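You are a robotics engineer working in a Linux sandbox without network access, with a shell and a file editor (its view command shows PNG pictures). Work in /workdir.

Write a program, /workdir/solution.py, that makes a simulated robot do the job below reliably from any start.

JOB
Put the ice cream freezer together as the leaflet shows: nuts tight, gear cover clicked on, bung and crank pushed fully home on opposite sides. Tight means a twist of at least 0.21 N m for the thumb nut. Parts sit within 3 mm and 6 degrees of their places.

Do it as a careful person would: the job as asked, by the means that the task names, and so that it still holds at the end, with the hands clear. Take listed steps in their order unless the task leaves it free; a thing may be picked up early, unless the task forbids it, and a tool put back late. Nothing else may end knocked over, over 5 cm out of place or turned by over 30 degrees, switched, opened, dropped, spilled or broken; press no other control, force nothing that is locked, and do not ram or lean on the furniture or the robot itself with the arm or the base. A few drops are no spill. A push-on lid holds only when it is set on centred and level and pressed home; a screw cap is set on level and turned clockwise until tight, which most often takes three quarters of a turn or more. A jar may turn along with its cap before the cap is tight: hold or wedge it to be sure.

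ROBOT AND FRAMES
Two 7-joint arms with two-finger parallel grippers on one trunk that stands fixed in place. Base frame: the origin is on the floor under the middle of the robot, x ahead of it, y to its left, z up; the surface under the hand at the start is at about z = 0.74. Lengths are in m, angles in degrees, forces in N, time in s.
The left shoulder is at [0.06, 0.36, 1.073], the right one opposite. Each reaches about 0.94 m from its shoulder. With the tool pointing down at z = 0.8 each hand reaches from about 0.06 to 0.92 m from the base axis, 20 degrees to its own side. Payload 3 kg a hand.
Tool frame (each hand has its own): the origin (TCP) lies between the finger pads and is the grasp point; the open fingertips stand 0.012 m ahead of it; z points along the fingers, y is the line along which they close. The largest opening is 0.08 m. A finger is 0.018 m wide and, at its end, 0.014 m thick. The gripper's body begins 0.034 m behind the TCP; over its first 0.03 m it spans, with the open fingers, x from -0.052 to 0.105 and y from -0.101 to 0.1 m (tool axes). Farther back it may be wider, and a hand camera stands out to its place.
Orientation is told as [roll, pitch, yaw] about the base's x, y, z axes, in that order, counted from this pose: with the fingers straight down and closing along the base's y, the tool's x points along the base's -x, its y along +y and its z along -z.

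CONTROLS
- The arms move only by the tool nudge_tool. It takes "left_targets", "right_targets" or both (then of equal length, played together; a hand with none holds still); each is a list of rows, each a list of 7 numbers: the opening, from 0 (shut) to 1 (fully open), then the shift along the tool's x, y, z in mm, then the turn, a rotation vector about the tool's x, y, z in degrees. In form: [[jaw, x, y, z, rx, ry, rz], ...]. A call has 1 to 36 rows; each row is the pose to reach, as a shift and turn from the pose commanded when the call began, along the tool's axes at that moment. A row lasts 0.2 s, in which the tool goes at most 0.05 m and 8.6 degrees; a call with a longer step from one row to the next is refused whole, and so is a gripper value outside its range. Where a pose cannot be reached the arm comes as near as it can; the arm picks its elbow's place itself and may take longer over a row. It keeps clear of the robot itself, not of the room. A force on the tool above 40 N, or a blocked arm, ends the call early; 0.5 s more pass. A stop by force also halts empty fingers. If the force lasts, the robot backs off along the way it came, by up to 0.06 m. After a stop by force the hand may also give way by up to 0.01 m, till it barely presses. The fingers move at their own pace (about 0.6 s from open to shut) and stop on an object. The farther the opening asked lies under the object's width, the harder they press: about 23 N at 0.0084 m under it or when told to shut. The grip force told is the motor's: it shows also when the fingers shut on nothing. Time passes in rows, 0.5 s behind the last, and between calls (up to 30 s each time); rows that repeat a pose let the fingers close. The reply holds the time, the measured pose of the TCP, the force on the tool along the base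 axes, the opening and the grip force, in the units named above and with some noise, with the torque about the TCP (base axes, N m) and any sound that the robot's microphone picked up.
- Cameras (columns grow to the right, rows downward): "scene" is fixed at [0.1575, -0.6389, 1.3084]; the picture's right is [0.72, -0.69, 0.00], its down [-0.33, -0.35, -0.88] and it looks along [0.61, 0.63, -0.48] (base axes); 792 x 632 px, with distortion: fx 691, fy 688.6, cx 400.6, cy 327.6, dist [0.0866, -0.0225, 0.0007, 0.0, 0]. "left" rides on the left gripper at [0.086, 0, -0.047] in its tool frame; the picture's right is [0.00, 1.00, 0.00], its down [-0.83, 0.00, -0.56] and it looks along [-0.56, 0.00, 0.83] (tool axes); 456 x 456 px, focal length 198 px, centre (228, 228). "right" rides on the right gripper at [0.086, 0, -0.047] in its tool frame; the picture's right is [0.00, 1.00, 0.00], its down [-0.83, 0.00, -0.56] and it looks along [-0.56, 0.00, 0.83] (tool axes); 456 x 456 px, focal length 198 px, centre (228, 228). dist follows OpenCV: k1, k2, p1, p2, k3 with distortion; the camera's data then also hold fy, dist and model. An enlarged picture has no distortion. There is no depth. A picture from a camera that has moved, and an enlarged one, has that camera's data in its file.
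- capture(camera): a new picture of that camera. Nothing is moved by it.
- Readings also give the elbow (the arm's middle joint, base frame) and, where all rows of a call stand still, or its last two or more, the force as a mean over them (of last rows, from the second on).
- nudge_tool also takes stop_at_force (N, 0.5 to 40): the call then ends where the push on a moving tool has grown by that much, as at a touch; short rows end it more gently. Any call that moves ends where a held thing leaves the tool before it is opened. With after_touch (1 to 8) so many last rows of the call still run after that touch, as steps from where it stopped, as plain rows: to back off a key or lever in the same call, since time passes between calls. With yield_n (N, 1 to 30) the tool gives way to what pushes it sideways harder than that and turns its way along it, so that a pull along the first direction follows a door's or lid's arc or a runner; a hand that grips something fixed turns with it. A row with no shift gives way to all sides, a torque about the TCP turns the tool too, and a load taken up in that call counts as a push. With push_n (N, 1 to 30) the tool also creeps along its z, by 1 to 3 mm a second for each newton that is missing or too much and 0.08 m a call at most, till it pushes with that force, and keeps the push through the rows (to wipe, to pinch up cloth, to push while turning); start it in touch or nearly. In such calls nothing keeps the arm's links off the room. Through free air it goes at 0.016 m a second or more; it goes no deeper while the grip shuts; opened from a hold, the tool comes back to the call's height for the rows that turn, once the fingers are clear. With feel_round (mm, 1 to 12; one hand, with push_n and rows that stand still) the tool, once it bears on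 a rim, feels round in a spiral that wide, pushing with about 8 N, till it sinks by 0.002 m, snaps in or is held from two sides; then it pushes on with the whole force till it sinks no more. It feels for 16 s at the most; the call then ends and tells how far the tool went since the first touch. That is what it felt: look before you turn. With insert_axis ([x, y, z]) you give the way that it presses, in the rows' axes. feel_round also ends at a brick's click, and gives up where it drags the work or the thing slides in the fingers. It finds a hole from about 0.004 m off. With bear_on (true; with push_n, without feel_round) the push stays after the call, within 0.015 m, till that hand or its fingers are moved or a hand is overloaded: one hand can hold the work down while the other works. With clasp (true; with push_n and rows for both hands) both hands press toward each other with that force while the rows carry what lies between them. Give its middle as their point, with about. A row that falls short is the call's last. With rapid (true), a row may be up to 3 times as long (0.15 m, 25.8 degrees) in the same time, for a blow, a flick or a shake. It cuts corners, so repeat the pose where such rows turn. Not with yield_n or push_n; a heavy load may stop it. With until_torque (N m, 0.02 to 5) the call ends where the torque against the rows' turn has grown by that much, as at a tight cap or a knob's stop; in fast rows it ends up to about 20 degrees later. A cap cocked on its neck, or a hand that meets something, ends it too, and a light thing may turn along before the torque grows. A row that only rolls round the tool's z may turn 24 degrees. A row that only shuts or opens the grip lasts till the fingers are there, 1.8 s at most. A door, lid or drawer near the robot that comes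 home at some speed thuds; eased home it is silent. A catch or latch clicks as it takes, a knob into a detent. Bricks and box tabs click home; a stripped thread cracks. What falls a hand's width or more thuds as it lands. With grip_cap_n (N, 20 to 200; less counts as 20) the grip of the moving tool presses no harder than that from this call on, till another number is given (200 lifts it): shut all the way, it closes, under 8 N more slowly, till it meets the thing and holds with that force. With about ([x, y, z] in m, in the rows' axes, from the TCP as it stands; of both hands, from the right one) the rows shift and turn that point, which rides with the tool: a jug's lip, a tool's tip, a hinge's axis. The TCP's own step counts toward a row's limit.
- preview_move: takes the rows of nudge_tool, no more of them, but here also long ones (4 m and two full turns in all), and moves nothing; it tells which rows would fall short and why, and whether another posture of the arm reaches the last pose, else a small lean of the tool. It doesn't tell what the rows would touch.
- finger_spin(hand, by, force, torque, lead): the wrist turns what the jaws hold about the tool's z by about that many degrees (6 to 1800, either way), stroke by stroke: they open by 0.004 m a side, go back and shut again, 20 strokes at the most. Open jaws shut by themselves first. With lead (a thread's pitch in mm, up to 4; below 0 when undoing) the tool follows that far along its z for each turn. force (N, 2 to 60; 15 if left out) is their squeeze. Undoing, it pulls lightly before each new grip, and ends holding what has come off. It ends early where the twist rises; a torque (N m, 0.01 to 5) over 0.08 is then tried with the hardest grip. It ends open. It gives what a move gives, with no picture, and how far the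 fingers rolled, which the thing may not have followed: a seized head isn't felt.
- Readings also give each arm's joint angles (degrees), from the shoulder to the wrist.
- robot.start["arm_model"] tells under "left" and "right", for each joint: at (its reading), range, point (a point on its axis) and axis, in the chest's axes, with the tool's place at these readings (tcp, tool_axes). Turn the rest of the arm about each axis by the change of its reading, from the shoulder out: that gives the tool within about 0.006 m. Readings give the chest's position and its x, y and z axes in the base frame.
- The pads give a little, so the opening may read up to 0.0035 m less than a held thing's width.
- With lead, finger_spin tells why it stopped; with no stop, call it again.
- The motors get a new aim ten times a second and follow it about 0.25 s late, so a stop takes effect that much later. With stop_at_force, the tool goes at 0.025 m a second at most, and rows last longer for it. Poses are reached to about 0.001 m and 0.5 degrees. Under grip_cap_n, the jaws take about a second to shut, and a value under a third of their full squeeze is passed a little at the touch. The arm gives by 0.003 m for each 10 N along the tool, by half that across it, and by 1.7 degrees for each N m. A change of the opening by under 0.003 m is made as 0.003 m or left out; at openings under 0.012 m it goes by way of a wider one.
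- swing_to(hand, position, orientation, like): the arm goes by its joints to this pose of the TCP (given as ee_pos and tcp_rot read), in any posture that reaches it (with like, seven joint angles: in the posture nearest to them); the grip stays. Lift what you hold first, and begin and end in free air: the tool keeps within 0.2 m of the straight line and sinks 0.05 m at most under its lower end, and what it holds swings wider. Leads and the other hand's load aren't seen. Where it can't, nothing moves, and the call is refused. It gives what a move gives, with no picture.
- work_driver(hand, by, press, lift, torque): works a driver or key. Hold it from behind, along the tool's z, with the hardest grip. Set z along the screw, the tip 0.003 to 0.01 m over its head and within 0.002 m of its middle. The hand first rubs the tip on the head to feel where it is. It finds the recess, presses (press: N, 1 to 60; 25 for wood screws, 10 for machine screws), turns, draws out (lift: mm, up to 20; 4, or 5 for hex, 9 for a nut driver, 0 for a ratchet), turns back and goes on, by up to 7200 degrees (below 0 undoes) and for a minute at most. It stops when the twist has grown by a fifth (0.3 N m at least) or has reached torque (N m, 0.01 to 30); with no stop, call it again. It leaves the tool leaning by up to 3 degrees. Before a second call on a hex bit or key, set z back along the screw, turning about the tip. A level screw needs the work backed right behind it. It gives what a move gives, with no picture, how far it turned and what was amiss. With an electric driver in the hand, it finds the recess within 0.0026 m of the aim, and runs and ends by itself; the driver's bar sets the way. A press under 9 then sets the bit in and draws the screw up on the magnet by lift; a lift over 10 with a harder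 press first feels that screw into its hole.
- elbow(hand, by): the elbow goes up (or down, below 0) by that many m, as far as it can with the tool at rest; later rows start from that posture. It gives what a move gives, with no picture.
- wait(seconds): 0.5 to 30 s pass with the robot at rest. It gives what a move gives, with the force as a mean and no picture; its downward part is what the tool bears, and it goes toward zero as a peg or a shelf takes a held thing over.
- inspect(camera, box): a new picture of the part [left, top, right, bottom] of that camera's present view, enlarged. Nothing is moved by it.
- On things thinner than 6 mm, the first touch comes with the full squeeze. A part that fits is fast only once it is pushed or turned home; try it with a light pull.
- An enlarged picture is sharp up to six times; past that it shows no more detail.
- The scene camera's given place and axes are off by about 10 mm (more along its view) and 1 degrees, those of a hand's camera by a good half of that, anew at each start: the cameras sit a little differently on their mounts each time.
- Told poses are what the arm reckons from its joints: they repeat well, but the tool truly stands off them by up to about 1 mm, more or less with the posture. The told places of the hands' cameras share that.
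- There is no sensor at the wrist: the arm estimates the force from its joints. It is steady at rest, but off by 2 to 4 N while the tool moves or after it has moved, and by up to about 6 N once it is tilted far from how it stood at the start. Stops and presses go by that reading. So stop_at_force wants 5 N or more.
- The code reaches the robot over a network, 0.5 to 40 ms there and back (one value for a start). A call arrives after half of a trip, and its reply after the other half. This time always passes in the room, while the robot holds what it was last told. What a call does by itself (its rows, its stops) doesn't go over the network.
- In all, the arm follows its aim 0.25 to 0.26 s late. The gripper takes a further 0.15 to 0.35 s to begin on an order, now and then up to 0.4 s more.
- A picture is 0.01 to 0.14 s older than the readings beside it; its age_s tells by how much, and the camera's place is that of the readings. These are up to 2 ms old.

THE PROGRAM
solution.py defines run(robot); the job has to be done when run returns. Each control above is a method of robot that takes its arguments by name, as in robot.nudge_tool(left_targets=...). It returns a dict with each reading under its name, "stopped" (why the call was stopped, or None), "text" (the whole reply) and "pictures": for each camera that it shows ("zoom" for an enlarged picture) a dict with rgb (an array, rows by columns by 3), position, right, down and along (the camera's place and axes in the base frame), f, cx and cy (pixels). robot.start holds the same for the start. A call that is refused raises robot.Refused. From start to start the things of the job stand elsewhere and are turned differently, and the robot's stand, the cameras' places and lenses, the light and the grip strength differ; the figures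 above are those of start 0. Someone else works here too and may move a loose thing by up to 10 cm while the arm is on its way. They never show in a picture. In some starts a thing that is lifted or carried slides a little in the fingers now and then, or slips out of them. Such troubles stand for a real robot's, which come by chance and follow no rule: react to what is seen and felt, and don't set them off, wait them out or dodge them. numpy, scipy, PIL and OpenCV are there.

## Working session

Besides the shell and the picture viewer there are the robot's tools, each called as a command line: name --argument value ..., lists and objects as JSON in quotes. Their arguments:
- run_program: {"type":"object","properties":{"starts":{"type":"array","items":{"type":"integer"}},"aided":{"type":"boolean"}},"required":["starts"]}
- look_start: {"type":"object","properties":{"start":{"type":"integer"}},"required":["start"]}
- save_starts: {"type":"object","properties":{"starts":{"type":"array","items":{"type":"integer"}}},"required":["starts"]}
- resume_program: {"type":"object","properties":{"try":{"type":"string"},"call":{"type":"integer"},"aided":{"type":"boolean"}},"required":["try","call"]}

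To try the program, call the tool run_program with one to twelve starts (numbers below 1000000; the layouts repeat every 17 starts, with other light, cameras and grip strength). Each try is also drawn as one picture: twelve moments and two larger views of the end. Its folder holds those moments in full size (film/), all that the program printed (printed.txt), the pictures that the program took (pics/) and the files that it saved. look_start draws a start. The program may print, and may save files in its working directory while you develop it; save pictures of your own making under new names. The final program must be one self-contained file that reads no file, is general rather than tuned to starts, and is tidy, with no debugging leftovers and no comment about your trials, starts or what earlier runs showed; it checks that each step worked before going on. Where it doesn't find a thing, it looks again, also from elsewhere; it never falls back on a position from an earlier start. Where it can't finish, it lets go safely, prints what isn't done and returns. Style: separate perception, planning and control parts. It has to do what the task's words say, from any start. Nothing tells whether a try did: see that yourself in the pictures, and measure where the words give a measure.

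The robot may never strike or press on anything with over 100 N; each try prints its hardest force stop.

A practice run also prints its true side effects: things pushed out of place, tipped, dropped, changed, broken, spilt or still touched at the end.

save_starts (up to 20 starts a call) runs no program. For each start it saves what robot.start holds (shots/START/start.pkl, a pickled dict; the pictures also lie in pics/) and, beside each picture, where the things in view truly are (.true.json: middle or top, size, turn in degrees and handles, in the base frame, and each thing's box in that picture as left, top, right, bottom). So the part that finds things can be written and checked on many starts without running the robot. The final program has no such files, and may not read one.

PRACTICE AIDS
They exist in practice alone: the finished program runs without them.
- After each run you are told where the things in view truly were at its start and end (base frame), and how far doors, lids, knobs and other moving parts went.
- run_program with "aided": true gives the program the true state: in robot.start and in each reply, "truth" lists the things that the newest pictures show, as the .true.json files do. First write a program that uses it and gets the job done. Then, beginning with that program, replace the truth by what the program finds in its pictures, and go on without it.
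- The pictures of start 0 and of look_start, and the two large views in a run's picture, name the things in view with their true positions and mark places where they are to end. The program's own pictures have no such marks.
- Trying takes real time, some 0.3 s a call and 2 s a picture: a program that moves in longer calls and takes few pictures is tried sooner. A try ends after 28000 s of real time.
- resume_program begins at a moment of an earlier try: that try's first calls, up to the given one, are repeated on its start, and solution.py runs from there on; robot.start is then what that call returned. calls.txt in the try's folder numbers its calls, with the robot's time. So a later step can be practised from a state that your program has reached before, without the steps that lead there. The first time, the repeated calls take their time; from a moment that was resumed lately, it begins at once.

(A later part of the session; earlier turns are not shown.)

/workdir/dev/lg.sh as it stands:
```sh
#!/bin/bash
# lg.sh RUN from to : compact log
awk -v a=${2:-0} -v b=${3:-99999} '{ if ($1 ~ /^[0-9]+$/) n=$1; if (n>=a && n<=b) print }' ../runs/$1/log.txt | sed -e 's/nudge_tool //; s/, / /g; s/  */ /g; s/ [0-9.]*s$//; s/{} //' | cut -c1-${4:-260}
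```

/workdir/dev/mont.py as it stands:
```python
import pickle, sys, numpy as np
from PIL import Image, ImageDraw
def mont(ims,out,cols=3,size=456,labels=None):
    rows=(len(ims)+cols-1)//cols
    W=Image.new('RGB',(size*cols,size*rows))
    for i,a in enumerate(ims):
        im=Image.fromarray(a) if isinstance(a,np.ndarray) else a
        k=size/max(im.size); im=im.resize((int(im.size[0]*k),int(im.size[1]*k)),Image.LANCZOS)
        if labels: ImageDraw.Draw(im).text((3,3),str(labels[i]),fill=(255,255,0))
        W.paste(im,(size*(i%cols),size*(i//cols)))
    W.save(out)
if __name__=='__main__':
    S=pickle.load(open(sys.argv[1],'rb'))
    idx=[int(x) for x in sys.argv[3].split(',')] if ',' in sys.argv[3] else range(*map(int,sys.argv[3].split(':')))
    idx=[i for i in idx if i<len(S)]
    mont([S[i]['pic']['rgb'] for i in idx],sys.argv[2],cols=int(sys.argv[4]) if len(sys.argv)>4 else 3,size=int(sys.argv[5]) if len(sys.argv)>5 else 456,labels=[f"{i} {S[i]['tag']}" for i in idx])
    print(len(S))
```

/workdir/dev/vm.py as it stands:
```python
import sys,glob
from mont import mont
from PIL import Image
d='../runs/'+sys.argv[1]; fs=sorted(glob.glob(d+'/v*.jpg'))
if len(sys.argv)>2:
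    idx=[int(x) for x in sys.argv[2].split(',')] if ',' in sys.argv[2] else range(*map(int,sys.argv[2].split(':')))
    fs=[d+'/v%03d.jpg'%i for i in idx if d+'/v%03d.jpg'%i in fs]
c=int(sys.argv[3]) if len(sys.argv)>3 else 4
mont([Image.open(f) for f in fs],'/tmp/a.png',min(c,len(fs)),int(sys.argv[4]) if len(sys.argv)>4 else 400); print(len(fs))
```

```bash
cd /workdir/dev; ./lg.sh 031_start38 470 503 330
```

```text
471 right 21 [0.8 252.0 -546.7 -51.8 1.2 5.0 -24.9] -> [0.4175 -0.4993 1.1212] [0.1 4.9 24.9] F [2.9 1.1 -3.4] gap 0.06 0 t 752.1 hardest press of base trunk or arm so far: 46 N | stops so far: 2
472 left 19 [0.4 -459.7 -256.1 92.7 9.0 6.0 -63.6] -> [0.7212 0.0793 0.9862] [0.4 11.6 39.8] F [1.0 1.2 0.8] gap 0.0298 0 t 756.5 hardest press of base trunk or arm so far: 46 N | stops so far: 2
# agree tub [0.88 0.85] [683.5 49.2 740.1] rot [ 0. 0.8 -140.4] v161
474 left 3 [0.4 -11.1 0.4 49.1 0.4 -0.4 0.2] {'stop_at_force': 10} -> [0.7226 0.0807 0.9358] [0.1 11.1 39.7] F [0.0 0.1 0.1] gap 0.0298 0 t 759.0 hardest press of base trunk or arm so far: 46 N | stops so far: 2
475 left 6 [0.4 9.8 0.6 2.0 0.1 0.1 0.1] {'stop_at_force': 6} -> [0.7159 0.076 0.9358] [-0.2 11.1 39.2] F [2.2 1.4 -0.4] gap 0.0298 0 t 760.9 stopped in row 6 (left hand): FORCE; the commanded pose now lies on the row's line as far along as the tool got hardest press of base trunk or arm so far: 46 N | stops so far: 2
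## [475] grip crank right [ 688.5 -253.6 755. ] rot [ 180. 0. -100.1]
476 right 17 [0.5 -373.6 109.3 263.8 2.5 -4.7 -55.1] -> [0.6889 -0.2538 0.8251] [0.1 0.0 79.7] F [1.6 -0.1 -0.1] gap 0.0419 0 t 765.0 hardest press of base trunk or arm so far: 46 N | stops so far: 2
# agree crank [0.89 0.93] [ 689.5 -246.2 752. ] rot [ 90. 0. -100.2] v162
478 right 2 [0.5 0.4 0.7 35.1 0.1 0.0 -0.1] -> [0.6877 -0.254 0.7904] [-0.1 0.0 80.2] F [-0.2 0.2 1.0] gap 0.0419 0 t 766.0 hardest press of base trunk or arm so far: 46 N | stops so far: 2
479 right 2 [0.5 0.0 -0.4 27.4 -0.1 0.0 0.4] {'stop_at_force': 10} -> [0.6886 -0.254 0.7622] [-0.1 0.0 79.7] F [-0.6 0.1 -2.5] gap 0.0419 0 t 767.6 hardest press of base trunk or arm so far: 46 N | stops so far: 2
480 right 1 [0.5 0.2 0.5 7.2 -0.1 -0.0 -0.1] {'stop_at_force': 10} -> [0.6872 -0.2542 0.7552] [-0.1 0.0 79.7] F [2.0 0.0 -0.6] gap 0.0419 0 t 768.4 hardest press of base trunk or arm so far: 46 N | stops so far: 2
481 right 2 [0.0 0.0 0.0 0.0 0.0 0.0 0.0] -> [0.6873 -0.2539 0.7552] [-0.1 0.0 79.7] F [2.1 0.0 -0.5] gap 0.0229 32 t 769.7 hardest press of base trunk or arm so far: 46 N | stops so far: 2
482 right 3 [0.0 0.0 -0.0 -10.0 0.0 0.0 0.0] -> [0.6879 -0.2542 0.7655] [0.0 -0.1 79.7] F [2.6 -0.6 -3.7] gap 0.0229 32 t 770.8 hardest press of base trunk or arm so far: 46 N | stops so far: 2
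483 right 3 [0.0 -0.0 0.0 -20.0 0.0 0.0 0.0] -> [0.688 -0.2545 0.7853] [0.0 -0.1 79.7] F [1.7 0.7 -1.5] gap 0.0229 32 t 771.9 hardest press of base trunk or arm so far: 46 N | stops so far: 2
# agree crank [0.83 0.9 ] right [-8.9 -0.7 3.6] rot [-89.9 0.1 0. ] v163
485 right 15 [0.0 -163.3 167.9 -151.8 -86.1 -31.6 30.7] -> [0.5516 -0.0645 0.9381] [90.3 -0.3 39.9] F [3.3 1.0 -3.7] gap 0.0229 32 t 775.6 hardest press of base trunk or arm so far: 46 N | stops so far: 2
486 right 1 [0.0 -0.5 -0.7 0.1 -0.0 0.0 -0.3] -> [0.5518 -0.0628 0.9366] [90.2 -0.9 40.1] F [3.0 0.1 -1.6] gap 0.0229 32 t 776.4 hardest press of base trunk or arm so far: 46 N | stops so far: 2
# agree crank [0.69 0.84] right [-8.8 -1. 3. ] rot [-89.8 -0.3 -0.3] v164
# agree tub [0.81 0.83] [682.6 46.4 739.6] rot [ 0.3 -0.2 -140.6] v166
# agree frame [0.94 0.83] tub [ 0.1 -1.1 177.9] rot [ 0.2 -0. 0.5] v168
489 right 1 [0.0 -0.3 3.7 -0.9 -0.0 0.2 1.7] -> [0.5526 -0.0639 0.9403] [90.3 0.9 40.6] F [1.8 0.5 -2.1] gap 0.0229 32 t 777.8 hardest press of base trunk or arm so far: 46 N | stops so far: 2
490 right 3 [0.0 -12.3 0.1 0.2 0.1 -0.3 -0.1] -> [0.5612 -0.0553 0.94] [90.3 0.9 40.1] F [1.9 -1.1 -3.8] gap 0.0229 32 t 778.9 hardest press of base trunk or arm so far: 46 N | stops so far: 2
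# agree crank [0.77 0.83] right [-9. -0.8 10.2] rot [-89. 19.3 1.5] v170
# agree tub [0.64 0.59] [682.3 44.6 739.9] rot [ 0.1 -0.1 -141.1] v172
# agree frame [0.63 0.65] tub [ 0.1 -1.1 177.9] rot [ 0.2 -0. 0.5] v174
493 right 4 [0.0 4.8 -0.5 -4.7 -0.8 -19.9 -1.8] -> [0.5615 -0.0625 0.9393] [90.9 -0.9 20.1] F [3.4 -0.2 -2.9] gap 0.0229 32 t 781.1 hardest press of base trunk or arm so far: 46 N | stops so far: 2
494 right 19 [0.0 -25.8 -0.3 9.8 -0.1 0.0 0.2] {'stop_at_force': 14} -> [0.5825 -0.0447 0.9404] [91.1 -0.6 20.2] F [3.3 -0.9 -3.4] gap 0.0229 32 t 785.4 hardest press of base trunk or arm so far: 46 N | stops so far: 2
## [494] release crank [16.1 0.2 0.8] rot [-0.4 -0.4 0.1]
495 right 2 [0.5 0.0 0.0 0.0 0.0 0.0 0.0] -> [0.5823 -0.0443 0.9399] [91.1 -0.6 20.2] F [3.2 0.4 -2.9] gap 0.0379 0 t 786.7 hardest press of base trunk or arm so far: 46 N | stops so far: 2
496 right 2 [0.5 0.0 0.0 -15.0 0.0 0.0 0.0] -> [0.5867 -0.0583 0.9402] [91.1 -0.6 20.2] F [2.9 0.7 -0.9] gap 0.0379 0 t 787.6 heard: thud | hardest press of base trunk or arm so far: 46 N | stops so far: 2
497 right 2 [0.5 0.0 0.0 -25.0 0.0 0.0 0.0] -> [0.5956 -0.0812 0.9395] [91.1 -0.6 20.2] F [3.3 -0.2 -2.5] gap 0.0379 0 t 788.5 hardest press of base trunk or arm so far: 46 N | stops so far: 2
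498 right 16 [0.2 38.0 0.4 32.7 88.7 9.1 -20.3] -> [0.5486 -0.065 0.9399] [0.1 -8.2 38.6] F [0.6 0.5 -2.4] gap 0.0139 0 t 792.3 hardest press of base trunk or arm so far: 46 N | stops so far: 2
499 right 2 [0.0 0.0 0.0 0.0 0.0 0.0 0.0] -> [0.5486 -0.0648 0.9398] [0.1 -8.2 38.6] F [1.3 0.2 -2.5] gap 0.0 25 t 793.6 hardest press of base trunk or arm so far: 46 N | stops so far: 2
500 right 2 [0.0 -9.6 0.9 -9.7 0.0 0.0 0.0] -> [0.5546 -0.059 0.9506] [0.1 -8.2 38.6] F [2.7 1.3 -4.5] gap 0.0 25 t 794.5 hardest press of base trunk or arm so far: 46 N | stops so far: 2
501 right 35 [0.0 -51.3 0.4 7.3 0.0 0.0 0.0] {'stop_at_force': 32} -> [0.5925 -0.0279 0.951] [0.1 -7.8 38.7] F [-6.3 -4.6 1.4] gap 0.0 25 t 802.0 hardest press of base trunk or arm so far: 46 N | stops so far: 2
502 right 3 [0.0 19.8 -0.1 -2.7 0.0 0.0 0.0] -> [0.5794 -0.0379 0.9512] [0.1 -8.0 38.7] F [2.0 0.9 -1.2] gap 0.0 25 t 803.1 hardest press of base trunk or arm so far: 46 N | stops so far: 2
503 right 2 [0.5 0.0 0.0 0.0 0.0 0.0 0.0] -> [0.5794 -0.0379 0.9513] [0.1 -8.0 38.7] F [2.2 1.1 -1.0] gap 0.04 0 t 804.4 hardest press of base trunk or arm so far: 46 N | stops so far: 2
## [503] TROUBLE the crank could not be pressed home ['_run_module_as_main' '_run_code' 'fit' 'secure' 'press_home']
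## [503] checkpoint recover_503
```

```bash
cd /workdir/dev; python3 vm.py 031_start38 163,164,165,170,171,175 3 520; grep -h -m3 'leant' ../runs/031_start38/log.txt | cut -c1-600; cat ../runs/031_start3[79]/log.txt | grep -c leant
```

```text
6
316 nudge_tool left 2 [0.6, -0.4, -0.3, 27.2, 0.2, -0.0, 0.1] {'stop_at_force': 10} -> [0.6951, 0.2378, 0.7715] [0.1, -0.8, -44.9] F [-0.4, 1.1, -1.0] gap 0.0478 0 t 505.8 stopped in row 2 (left hand): the arm was blocked (forearm on something outside) the left forearm leant on something, up to 47 N | hardest press of base, trunk or arm so far: 46 N | stops so far: 1  2.5s
317 nudge_tool left 2 [0.6, -0.2, 0.0, -15.0, 0.0, 0.0, 0.0] {} -> [0.6941, 0.2379, 0.7848] [0.1, -0.7, -44.9] F [1.2, 0.4, -2.3] gap 0.0478 0 t 506.7  the left forearm leant on something, up to 7 N | hardest press of base, trunk or arm so far: 46 N | stops so far: 1  1.1s
330 nudge_tool left 2 [0.6, 0.4, 0.2, 28.4, 0.2, -0.0, 0.2] {'stop_at_force': 10} -> [0.6917, 0.239, 0.7665] [0.1, -0.1, -45.3] F [0.4, 1.0, -1.5] gap 0.0478 0 t 525.6  the left forearm leant on something, up to 35 N | hardest press of base, trunk or arm so far: 46 N | stops so far: 1  1.9s
0
```

View /tmp/a.png

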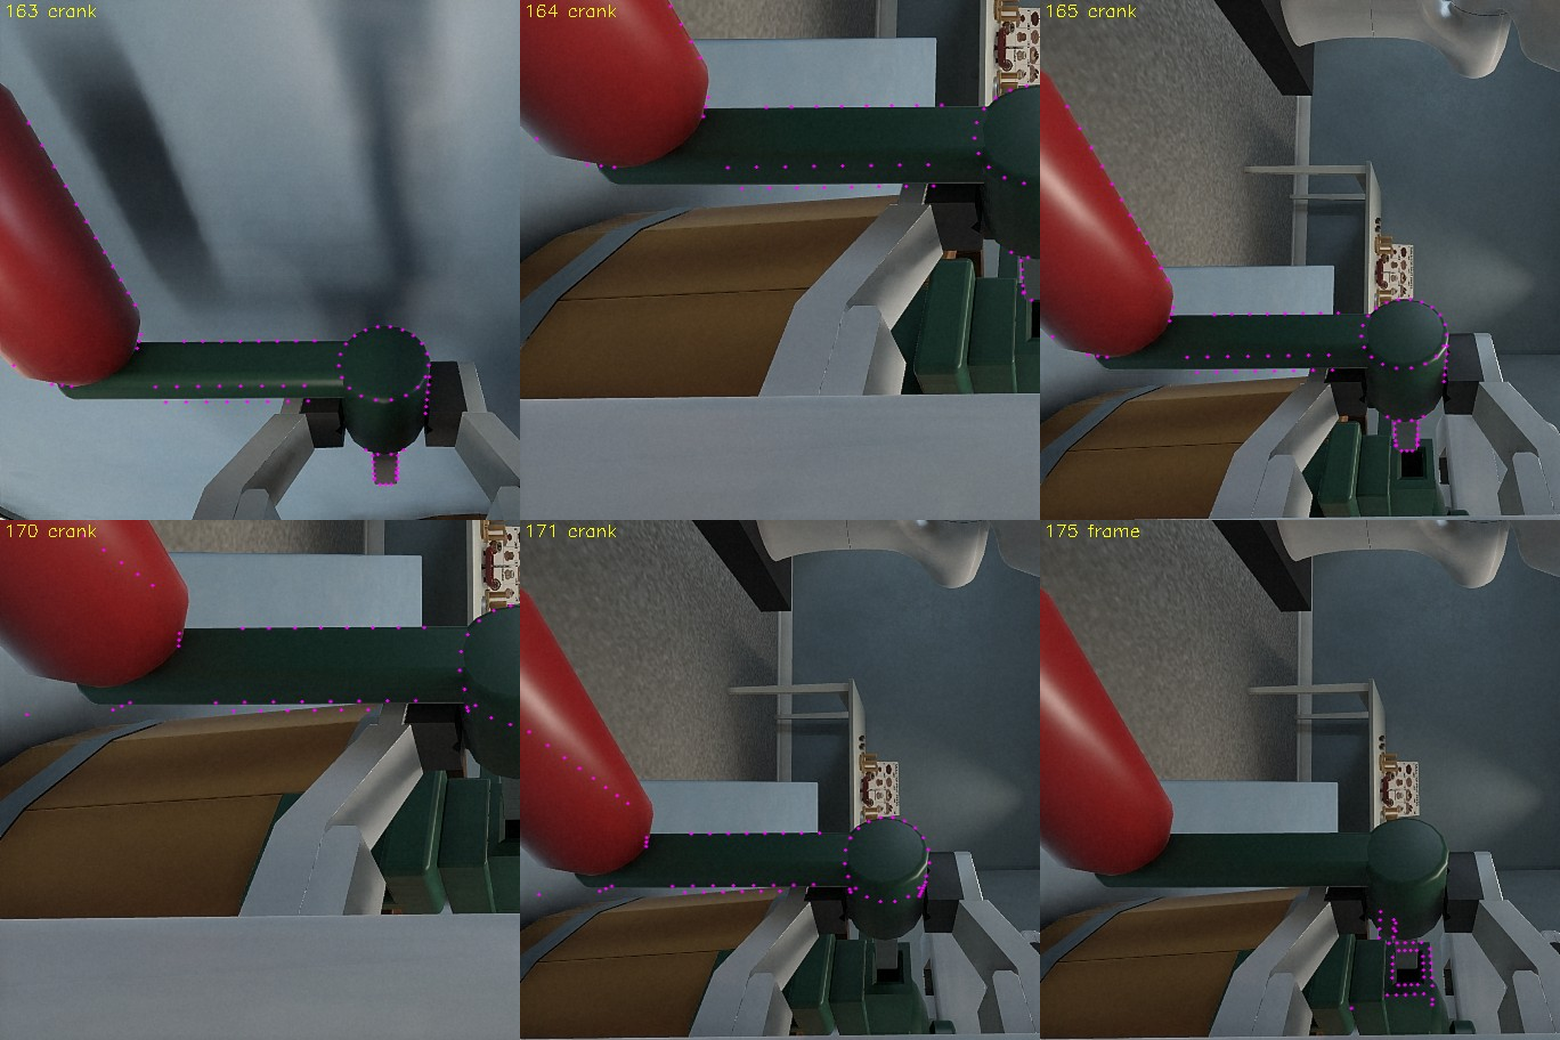

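```bash
cd /workdir/dev; sed -i 's/s\/{} \/\/'"'"'/s\/{} \/\/; s\/|* *hardest press.*\/\/; s\/; the commanded pose now lies on the row.s line as far along as the tool got\/\/'"'"'/' lg.sh; cat lg.sh; ./lg.sh 031_start39 241 256 230; echo ...;  ./lg.sh 031_start39 385 432 230
```

```text
#!/bin/bash
# lg.sh RUN from to : compact log
awk -v a=${2:-0} -v b=${3:-99999} '{ if ($1 ~ /^[0-9]+$/) n=$1; if (n>=a && n<=b) print }' ../runs/$1/log.txt | sed -e 's/nudge_tool //; s/, / /g; s/  */ /g; s/ [0-9.]*s$//; s/{} //; s/|* *hardest press.*//; s/; the commanded pose now lies on the row.s line as far along as the tool got//' | cut -c1-${4:-260}
241 right 1 [0.0 -0.2 -1.3 0.0 -0.1 0.1 -0.4] -> [0.7472 -0.0193 0.9755] [0.5 -0.1 136.0] F [-0.7 0.9 -1.4] gap 0.0271 32 t 377.2
# agree first nut [0.97 0.97] right [-0.9 -0.6 13.1] rot [-179.5 0.6 -74.7] v82
# agree tub [0.87 0.8 ] [672.6 54.2 740.1] rot [ 0.1 -0. -134.4] v84
# agree first stud [0.97 0. ] tub [ 0.2 104.1 0.1] rot [ 0. 0. -0.] v86
244 right 1 [0.0 0.1 0.2 0.1 -0.2 0.5 0.1] -> [0.747 -0.0201 0.9751] [0.4 0.4 136.0] F [-0.9 0.3 -1.6] gap 0.0271 32 t 378.2
245 right 3 [0.0 -0.4 -0.6 13.6 -0.3 0.0 0.1] -> [0.7471 -0.0198 0.9613] [0.9 0.4 136.0] F [-1.0 1.7 -1.2] gap 0.0271 32 t 379.3
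# agree first nut [0.98 0.95] right [-0.7 -1.2 13.2] rot [-179.7 0.6 -74.6] v88
# agree tub [0.88 0.83] [672.6 54.6 740.1] rot [ 0.1 -0. -134.4] v90
# agree first stud [0.93 0. ] tub [ 0.2 104.2 0.2] rot [0. 0. 0.] v92
248 right 1 [0.0 -0.4 0.1 -0.2 0.2 -0.2 0.0] -> [0.7465 -0.0191 0.9622] [0.9 0.4 136.0] F [-0.1 1.7 -1.6] gap 0.0271 32 t 380.2
249 right 16 [0.0 0.4 -0.1 23.7 0.2 -0.2 0.0] {'stop_at_force': 8} -> [0.7471 -0.0193 0.9513] [1.0 0.4 136.0] F [-1.2 1.2 2.2] gap 0.0269 32 t 382.5 stopped in row 9 (right hand): FORCE
## [249] FEEL first nut [-0.4 0.1 9.8] rot [ -0.2 0.3 165. ]
250 right 2 [0.0 0.0 0.0 0.0 0.0 0.0 0.0] {'push_n': 9 'feel_round': 3 'insert_axis': [-0.005356254800404588 -0.016905218872692928 0.99984274969086]} -> [0.7471 -0.0277 0.945] [0.5 0.7 131.4] F [1.8 -6.3 9.1] gap 0.0264 30 t 394.0
251 right 7 [0.0 -6.4 -5.1 6.4 -0.1 -0.4 -4.6] {'stop_at_force': 8} -> [0.7476 -0.0273 0.9447] [0.4 0.7 131.5] F [0.3 1.5 1.1] gap 0.0264 30 t 395.0 stopped in row 2 (right hand): FORCE
## [251] release first nut [4.7 6.2 3.2] rot [ -0.4 -0.4 160.5]
252 right 2 [0.5 0.0 0.0 0.0 0.0 0.0 0.0] -> [0.7476 -0.0273 0.9446] [0.4 0.7 131.5] F [0.0 1.7 0.4] gap 0.0413 0 t 396.1
253 right 2 [0.5 0.2 0.1 -15.0 0.0 0.0 0.0] -> [0.7475 -0.0272 0.9584] [0.4 0.7 131.5] F [-1.0 -0.6 -1.1] gap 0.0413 0 t 397.7
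254 right 2 [0.5 0.3 0.2 -25.0 0.0 0.0 0.0] -> [0.7472 -0.0273 0.9833] [0.4 0.7 131.5] F [-0.7 0.6 -2.3] gap 0.0413 0 t 398.6
255 right 1 [0.4 -0.4 -1.4 11.8 0.4 -0.7 -3.5] -> [0.7483 -0.0259 0.9718] [0.1 0.1 135.0] F [-1.3 1.1 -0.2] gap 0.0362 0 t 399.9
256 right 7 [0.4 0.0 0.0 0.0 0.0 0.0 97.3] -> [0.7484 -0.0263 0.9716] [-0.1 -0.1 37.3] F [0.6 1.4 -1.7] gap 0.0362 0 t 401.9
# agree first nut [0.94 0.94] tub [ 5.4 109.6 193.3] rot [ -0.4 -0.4 160.5] v94
...
385 left 14 [0.0 0.0 0.0 0.8 0.0 0.0 285.0] {'until_torque': 0.28} -> [0.6065 0.1238 0.9407] [-0.1 -0.1 121.6] F [-0.2 1.7 0.7] gap 0.0254 32 t 634.7 stops so far: 1 the hardest at 40 N
386 left 15 [0.4 0.0 0.0 -0.0 0.0 0.0 -300.1] -> [0.6075 0.1249 0.941] [-0.1 0.0 62.8] F [1.9 0.5 0.4] gap 0.0365 0 t 638.6 stops so far: 1 the hardest at 40 N
387 left 3 [0.0 0.0 0.0 0.0 0.0 0.0 15.0] -> [0.6068 0.1242 0.9409] [0.3 0.0 47.1] F [0.3 0.3 -0.6] gap 0.0254 32 t 640.1 stops so far: 1 the hardest at 40 N
388 left 14 [0.0 0.0 0.0 0.8 0.0 0.0 285.0] {'until_torque': 0.28} -> [0.6075 0.1217 0.9406] [0.2 -0.1 -35.9] F [0.8 -1.0 -0.3] gap 0.0254 32 t 642.2 stopped in row 6 (left hand): the torque grew by the amount asked stops so far: 
389 left 4 [0.0 0.0 0.0 0.0 0.0 0.0 7.0] -> [0.6073 0.1215 0.9406] [0.2 -0.1 -42.7] F [1.1 -1.4 -0.7] gap 0.0254 32 t 643.5 stops so far: 1 the hardest at 40 N
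390 left 4 [0.0 0.0 0.0 0.0 0.0 0.0 7.0] -> [0.6071 0.1213 0.9406] [0.2 -0.1 -49.7] F [1.7 -0.7 -1.0] gap 0.0254 31 t 644.8 stops so far: 1 the hardest at 40 N
391 left 4 [0.0 0.0 0.0 0.0 0.0 0.0 7.0] -> [0.6066 0.1211 0.9405] [0.2 -0.1 -56.8] F [1.1 -2.1 0.0] gap 0.0254 32 t 646.1 stops so far: 1 the hardest at 40 N
392 left 4 [0.0 0.0 0.0 0.0 0.0 0.0 7.0] -> [0.6069 0.1215 0.9405] [0.0 -0.1 -63.9] F [0.9 -0.7 0.5] gap 0.0254 31 t 647.4 stops so far: 1 the hardest at 40 N
393 left 4 [0.0 0.0 0.0 0.0 0.0 0.0 7.0] -> [0.6066 0.1214 0.9405] [0.1 0.0 -70.6] F [-0.1 -1.0 1.1] gap 0.0254 32 t 648.7 stops so far: 1 the hardest at 40 N
394 left 4 [0.0 0.0 0.0 0.0 0.0 0.0 7.0] -> [0.6064 0.1213 0.9405] [0.0 -0.1 -77.6] F [-2.0 -2.2 0.0] gap 0.0254 32 t 650.0 stops so far: 1 the hardest at 40 N
395 left 4 [0.0 0.0 0.0 0.0 0.0 0.0 7.0] -> [0.6061 0.1213 0.9404] [0.1 0.0 -84.8] F [1.3 -3.6 -0.4] gap 0.0254 32 t 651.3 stops so far: 1 the hardest at 40 N
396 left 4 [0.0 0.0 0.0 0.0 0.0 0.0 7.0] -> [0.6067 0.1218 0.9404] [0.0 0.0 -91.8] F [-3.4 1.0 1.7] gap 0.0254 32 t 652.6 stops so far: 1 the hardest at 40 N
397 left 4 [0.0 0.0 0.0 0.0 0.0 0.0 7.0] -> [0.6066 0.122 0.9404] [0.0 0.0 -98.8] F [-3.8 2.2 2.8] gap 0.0254 32 t 653.9 stops so far: 1 the hardest at 40 N
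## [397] twists [0.18 0.3 0.3 0.25 0.19 0.13 0.19 0.12 0.11] True
398 left 2 [0.5 0.0 0.0 0.0 0.0 0.0 0.0] -> [0.6067 0.122 0.9405] [0.0 0.0 -98.8] F [0.1 0.6 2.7] gap 0.0396 0 t 655.6 stops so far: 1 the hardest at 40 N
399 left 2 [0.5 0.0 0.0 -15.0 0.0 0.0 0.0] -> [0.6072 0.1212 0.9559] [0.0 0.0 -98.8] F [1.8 0.0 1.4] gap 0.0396 0 t 656.6 stops so far: 1 the hardest at 40 N
400 left 3 [0.5 0.0 0.0 -45.0 0.0 0.0 0.0] -> [0.6072 0.1218 1.0002] [0.0 0.0 -98.8] F [2.3 0.0 -0.5] gap 0.0396 0 t 657.7 stops so far: 1 the hardest at 40 N
401 left 2 [0.8 11.9 1.2 -36.5 0.0 0.0 6.2] -> [0.6098 0.1328 1.0372] [0.1 0.0 -105.1] F [2.7 0.2 0.3] gap 0.0595 0 t 658.7 stops so far: 1 the hardest at 40 N
# agree tub [0.74 0.82] [676.9 47.2 739.7] rot [ 0.2 0.1 -137.5] v126
# agree second nut [0.97 0.93] tub [ -1.4 -103.8 189.3] rot [ -0. -0.2 150. ] v128
## [403] DONE second nut [ -1.4 -103.8 189.3] rot [ -0. -0.2 150. ] short 1.3 clicks 0
## [403] TRUTH wooden freezer tub [0.674 0.045 0.839] -138.0 0 [0.74 0.939]
## [403] TRUTH thumb nut0 [0.607 0.125 0.936] -121.0 0 [0.929 0.944]
## [403] TRUTH thumb nut1 [0.746 -0.03 0.935] -29.0 0 [0.928 0.943]
## [403] checkpoint gear_403
404 left 4 [0.8 -55.0 87.4 -8.3 0.1 0.0 -0.1] -> [0.6798 0.0574 1.0452] [-0.1 0.1 -105.0] F [2.0 0.9 0.3] gap 0.0595 0 t 660.7 stops so far: 1 the hardest at 40 N
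# agree tub [0.78 0.83] [676.7 45.6 740.3] rot [ 0.6 -0.2 -137.3] v130
# agree dasher [0.9 0. ] tub [ 0. 1.4 18.3] rot [ 0. -0.1 -171.6] v132
## [406] grip gear left [700.1 481.4 763. ] rot [180. -0. 179.8]
407 left 17 [0.5 414.4 -89.7 213.1 0.0 -0.2 -104.8] -> [0.7007 0.4816 0.8334] [0.0 -0.1 0.1] F [0.0 -0.2 0.6] gap 0.0355 0 t 665.1 stops so far: 1 the hardest at 40 N
# agree gear [0.94 0.92] [700.2 480.4 740. ] rot [0. 0. 1.4] v134
409 left 2 [0.5 0.6 -1.2 35.4 -0.0 0.1 -1.3] -> [0.7003 0.48 0.7981] [0.0 0.0 1.2] F [2.6 0.2 -1.0] gap 0.0355 0 t 666.1 stops so far: 1 the hardest at 40 N
410 left 2 [0.5 0.1 0.4 27.1 -0.0 0.0 -0.2] {'stop_at_force': 10} -> [0.7002 0.4806 0.7708] [0.0 -0.1 1.2] F [1.0 1.4 0.8] gap 0.0355 0 t 667.7 stops so far: 1 the hardest at 40 N
411 left 1 [0.5 0.0 -0.2 7.8 -0.0 0.1 -0.2] {'stop_at_force': 10} -> [0.7002 0.4806 0.7636] [0.0 -0.1 1.7] F [1.5 2.1 1.7] gap 0.0355 0 t 668.5 stops so far: 1 the hardest at 40 N
412 left 2 [0.0 0.0 0.0 0.0 0.0 0.0 0.0] -> [0.7002 0.4806 0.7623] [0.0 -0.1 1.7] F [2.4 1.8 1.6] gap 0.0187 32 t 669.8 stops so far: 1 the hardest at 40 N
413 left 3 [0.0 -0.0 0.0 -10.0 0.0 0.0 0.0] -> [0.6998 0.4804 0.7729] [0.0 -0.1 1.7] F [4.0 0.7 -1.0] gap 0.0187 32 t 670.9 stops so far: 1 the hardest at 40 N
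414 left 3 [0.0 -0.0 0.0 -20.0 0.0 0.0 0.0] -> [0.7004 0.4801 0.7931] [0.0 -0.1 1.7] F [2.8 0.6 -1.2] gap 0.0187 32 t 672.0 stops so far: 1 the hardest at 40 N
# agree gear [0.95 0.94] left [-1. -0.1 22.9] rot [ 180. -0.3 -179.8] v135
416 left 24 [0.0 37.4 -431.3 -192.2 0.6 -0.7 40.4] -> [0.6746 0.048 0.9859] [-0.2 -1.2 -38.7] F [1.1 0.8 0.7] gap 0.0185 32 t 677.7 stops so far: 1 the hardest at 40 N
417 left 1 [0.0 -0.7 0.4 0.7 0.0 0.3 -0.0] -> [0.6752 0.0476 0.984] [-0.2 -0.6 -38.7] F [0.4 -0.4 -0.8] gap 0.0185 32 t 678.4 stops so far: 1 the hardest at 40 N
# agree gear [0.94 0.95] left [-0.8 0.1 22.5] rot [179.9 -0.2 180. ] v136
# agree tub [0.81 0.86] [676.4 45.6 740.4] rot [ 0.5 -0.2 -137.7] v138
# agree dasher [0.74 0. ] tub [ 8.1 2.5 18.3] rot [ 0.1 -0.1 147.3] v140
420 left 7 [0.0 -0.5 -7.6 -0.8 0.1 -0.1 41.7] -> [0.6713 0.0415 0.9858] [0.4 -1.0 -80.4] F [2.2 1.2 -1.8] gap 0.0185 32 t 681.0 stops so far: 1 the hardest at 40 N
421 left 23 [0.0 0.2 -0.6 34.0 0.2 0.3 -0.0] {'stop_at_force': 8} -> [0.6714 0.0415 0.9746] [0.0 -0.6 -80.2] F [2.6 2.1 3.1] gap 0.0185 32 t 683.6 stopped in row 11 (left hand): FORCE stops so far: 1 the hardest at 40 N
## [421] FEEL gear [ 0.5 0.2 23.8] rot [ -0.2 0.1 -89.8]
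422 left 2 [0.0 0.0 0.0 0.0 0.0 0.0 0.0] {'push_n': 9 'feel_round': 3 'insert_axis': [0.0012525969947335832 0.0023342957886962126 0.9999964910258134]} -> [0.6736 0.0474 0.9721] [0.8 -0.6 -80.1] F [2.5 -1.3 0.3] gap 0.0185 32 t 695
423 left 15 [0.0 -5.6 -4.0 20.3 0.6 -0.2 0.3] {'stop_at_force': 8} -> [0.6738 0.0468 0.972] [0.8 -0.6 -80.1] F [2.9 -0.2 1.1] gap 0.0185 32 t 697.3 stopped in row 5 (left hand): FORCE stops so far: 1 the hardest at 40 N
424 left 3 [0.0 -0.0 0.1 -12.8 0.0 0.0 0.0] -> [0.6723 0.0473 0.9847] [0.7 -0.6 -80.1] F [2.8 -1.2 0.0] gap 0.0185 32 t 698.4 stops so far: 1 the hardest at 40 N
425 left 2 [0.0 -5.6 -2.5 -0.1 0.5 -0.2 0.3] -> [0.6714 0.0413 0.9836] [0.1 -0.6 -80.5] F [2.5 0.0 0.4] gap 0.0185 32 t 699.3 stops so far: 1 the hardest at 40 N
# agree gear [0.95 0.95] left [ 0.3 -0.1 22.5] rot [-179.9 -1. 179.9] v142
# agree tub [0.78 0.87] [676.2 45.8 739.4] rot [ 0.5 -0.2 -137.3] v144
# agree dasher [0. 0.] NO tub [ 8.1 2.5 18.3] rot [ 0.1 -0.1 147.3] v146
428 left 1 [0.0 -0.5 -0.4 -0.3 0.1 -1.0 -0.4] -> [0.671 0.0406 0.9854] [-0.1 -1.7 -80.0] F [2.9 1.4 1.0] gap 0.0185 32 t 700.7 stops so far: 1 the hardest at 40 N
429 left 24 [0.0 0.9 0.2 34.5 -0.1 0.1 0.1] {'stop_at_force': 8} -> [0.6711 0.0406 0.9748] [0.0 -1.7 -80.0] F [0.2 0.7 0.0] gap 0.0185 32 t 703.6 stopped in row 12 (left hand): FORCE stops so far: 1 the hardest at 40 N
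## [429] FEEL gear [-0. -0.1 24.9] rot [ -0. -0.1 -89.9]
430 left 2 [0.0 0.0 0.0 0.0 0.0 0.0 0.0] {'push_n': 9 'feel_round': 3 'insert_axis': [0.020278555140953683 0.0026696606789913834 0.9997908046752852]} -> [0.6684 0.0406 0.9744] [0.5 -1.9 -81.2] F [3.0 -0.2 9.4] gap 0.0185 31 t 720.
431 left 16 [0.0 0.2 2.5 23.6 0.4 0.4 -1.1] {'stop_at_force': 8} -> [0.6697 0.0407 0.9745] [0.6 -1.7 -79.9] F [1.1 1.2 1.4] gap 0.0185 32 t 722.2 stopped in row 5 (left hand): FORCE stops so far: 1 the hardest at 40 N
432 left 2 [0.0 -0.2 0.1 -9.4 0.0 0.0 0.0] -> [0.6695 0.0405 0.9835] [0.6 -1.7 -79.9] F [1.2 -0.4 -0.3] gap 0.0185 32 t 723.1 stops so far: 1 the hardest at 40 N
```

```bash
cd /workdir/dev; ./lg.sh 031_start39 444 452 200 | grep '^#'; ./lg.sh 031_start39 480 512 230 | grep -E '^#|snap|FORCE'; echo; ./lg.sh 031_start42 84 125 200 | grep -E '^#|FORCE'; echo; ./lg.sh 031_start37 20 32 200
```

```text
# agree gear [0.96 0.94] [700.6 480.7 740. ] rot [-0. 0. 1.8] v154
## [448] checkpoint gear_448
# agree tub [0.79 0.64] [676.5 46.1 739.8] rot [ 0.5 -0.2 -137.7] v155
# agree dasher [0.93 0. ] tub [ 0.4 1.2 18.3] rot [ 0. 0.1 102.7] v157
## [451] grip gear left [700.6 480.7 763. ] rot [-180. -0. -178.2]
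# agree gear [0.96 0.92] [701.2 480.8 740. ] rot [0. 0. 1.6] v159
# agree cover [0.77 0.9 ] right [ 8.9 -0.8 39.7] rot [ 170.9 -8.5 -135.1] v172
# agree cover [0.78 0.95] right [ 9. -0.8 39.4] rot [ 171.7 -7.7 -135.2] v173
# agree tub [0.73 0.78] [677.5 46.7 740.4] rot [ 0.4 -0.1 -137.5] v175
# agree frame [0.81 0.89] tub [ 0.2 0.3 178. ] rot [ 0.1 -0. -0.4] v177
488 right 23 [0.0 6.6 -0.8 32.4 -0.1 0.2 0.1] {'stop_at_force': 8} -> [0.6772 0.0489 0.9781] [0.3 -10.9 41.4] F [-0.6 2.3 0.4] gap 0.0223 32 t 818.8 stopped in row 23 (right hand): FORCE stops so far: 1 the hardest at 40 N
## [488] release cover [ 0.2 -0.1 2.3] rot [ -0.1 0.3 135.1]
495 right 35 [0.0 0.4 -0.8 51.3 0.0 -0.1 0.0] {'stop_at_force': 32} -> [0.6839 0.0542 0.9901] [-0.2 -0.2 44.8] F [0.3 0.9 2.6] gap 0.0 23 t 830.4 stopped in row 21 (right hand): FORCE heard: snap | stops so far: 1 the hardest at 4
# agree tub [0.81 0.69] [677.8 46.3 740.3] rot [ 0.3 -0.1 -137.8] v179
# agree cover [0.7 0.87] tub [ 0.2 -0.7 197.3] rot [ -0.1 0.3 134.7] v181
## [500] TROUBLE the cover is not home ['_run_module_as_main' '_run_code' 'fit' 'verify']
## [500] checkpoint recover_500
## [503] checkpoint cover_503
507 right 35 [0.0 0.6 -0.2 51.7 0.1 -0.1 0.0] {'stop_at_force': 32} -> [0.6833 0.0543 0.9902] [-0.2 -0.2 45.3] F [-0.6 -0.1 2.4] gap 0.0 23 t 846.8 stopped in row 20 (right hand): FORCE stops so far: 1 the hardest at 40 N
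# agree tub [0.82 0.72] [677.7 46. 739.9] rot [ 0.4 -0.1 -137.9] v183
# agree cover [0.68 0.87] tub [ 0.2 -0.5 197.4] rot [ -0.1 0.3 134.7] v185
## [512] TROUBLE the cover is not home ['_run_module_as_main' '_run_code' 'fit' 'verify']
## [512] checkpoint recover_512

86 left 18 [0.0 19.2 -0.0 17.0 0.1 0.2 -0.1] {'stop_at_force': 14} -> [0.6625 0.2099 0.8511] [-2.3 41.4 110.8] F [1.1 -0.7 -1.5] gap 0.0201 45 t 143.8 stopped in row 18 (left hand): FORCE
## [86] release bung [-4.9 1.2 -0.2] rot [0.3 0.4 0.3]
93 left 35 [0.0 41.2 -0.8 32.4 0.0 0.0 0.0] {'stop_at_force': 32} -> [0.6688 0.2057 0.8479] [-0.1 37.0 112.9] F [-2.5 -1.1 0.6] gap 0.0 34 t 157.6 stopped in row 34 (left hand): FORCE
# agree tub [0.66 0.94] [718.2 71.8 740.1] rot [ 0. -0.2 -72.8] v23
# agree bung [0.32 0.63] NO tub [-109.6 1.2 94.8] rot [0.2 0.4 0.2] v25
## [101] TROUBLE the bung is not where it should be ['_run_module_as_main' '_run_code' 'fit' 'verify' 'lose']
## [101] checkpoint recover_101
## [105] checkpoint bung_105
# agree tub [0.78 0.92] [718.6 71.7 739.9] rot [ 0.1 -0.2 -68.5] v27
# agree bung [0.78 0.84] tub [-109.6 0.5 94.9] rot [0. 0. 2.] v29
# agree tub [0.72 0.77] [718.3 71. 739.9] rot [ -0.1 -0.2 -68.3] v31
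117 left 36 [0.0 -41.0 0.1 33.0 0.1 -0.0 0.1] {'stop_at_force': 32} -> [0.6773 0.1893 0.8479] [-0.1 -37.4 -67.6] F [-0.3 -0.7 -0.4] gap 0.0 35 t 204.0 stopped in row 27 (left hand): FORCE
# agree tub [0.76 0.86] [725.5 54.2 739.9] rot [ 0. -0.1 -68.2] v32
# agree bung [0.73 0.97] tub [-110.6 1. 95. ] rot [ 0. 0. -1.2] v34
## [125] DONE bung [-110.6 1. 95. ] rot [ 0. 0. -1.2] short 0.6 clicks 0
## [125] TRUTH wooden freezer tub [0.727 0.052 0.84] -68.0 0 [0.74 0.939]
## [125] TRUTH wooden bung [0.686 0.157 0.845] -68.0 1 [0.834 0.855]
## [125] checkpoint can_125
## [125] grip tub right [764.1 -42.2 919.1] rot [-180. -0.1 -68.2]

21 right 18 [1.0 -197.9 -480.0 -32.0 8.9 -4.4 -69.8] -> [0.4217 -0.5009 1.1181] [0.4 4.8 25.5] F [0.1 -0.8 0.0] gap 0.0799 0 t 38.3
22 left 17 [0.5 -325.0 -231.5 265.6 41.0 17.5 -114.9] -> [0.5947 0.1636 0.8267] [0.3 34.2 96.2] F [0.0 1.5 -1.6] gap 0.04 0 t 42.3
# agree bung [0.95 0.95] [596.6 152.7 740. ] rot [ -0. 0. -85.1] v4
24 left 2 [0.5 -21.4 -1.2 28.0 -0.5 -0.2 1.1] -> [0.5952 0.1667 0.7925] [-0.1 34.0 94.5] F [-0.5 1.1 -1.3] gap 0.04 0 t 43.3
25 left 2 [0.5 -14.8 -0.2 23.8 0.1 -0.0 -0.3] {'stop_at_force': 10} -> [0.5955 0.1653 0.7636] [-0.1 34.0 95.0] F [-0.4 1.5 -0.5] gap 0.04 0 t 44.9
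26 left 1 [0.5 -4.3 -0.0 5.7 -0.2 0.0 0.1] {'stop_at_force': 10} -> [0.5964 0.1658 0.7571] [-0.1 34.0 95.0] F [-0.8 1.7 -0.7] gap 0.04 0 t 45.7
27 left 2 [0.0 0.0 0.0 0.0 0.0 0.0 0.0] -> [0.5964 0.1658 0.7571] [-0.1 34.0 95.0] F [-0.8 1.7 -0.7] gap 0.0 21 t 47.0
28 left 2 [0.5 0.0 0.0 0.0 0.0 0.0 0.0] -> [0.5964 0.1658 0.7571] [-0.1 34.0 95.0] F [-0.8 1.7 -0.8] gap 0.04 0 t 48.3
29 left 2 [0.5 8.4 -0.0 -12.4 0.0 0.0 0.0] -> [0.5956 0.1657 0.7716] [0.0 34.0 95.0] F [0.1 0.8 -1.0] gap 0.04 0 t 49.2
30 left 3 [0.5 25.2 0.0 -37.3 0.0 0.0 0.0] -> [0.5953 0.166 0.8165] [0.0 33.9 95.0] F [-0.4 0.6 -2.6] gap 0.04 0 t 50.3
## [30] TROUBLE the bung is not where it should be ['bring_tub' 'set_aside' 'pick_up' 'grip' 'lose']
## [30] checkpoint recover_30
31 wait right 0 {'seconds': 1} -> [0.4218 -0.5006 1.1181] [0.4 4.8 25.3] F [0.7 -1.5 1.2] gap 0.0799 0 t 51.8
32 left 2 [0.6 0.0 0.0 0.0 0.0 0.0 0.0] -> [0.5958 0.1661 0.8165] [0.0 34.0 95.0] F [-0.4 0.6 -2.3] gap 0.0519 0 t 53.1
```

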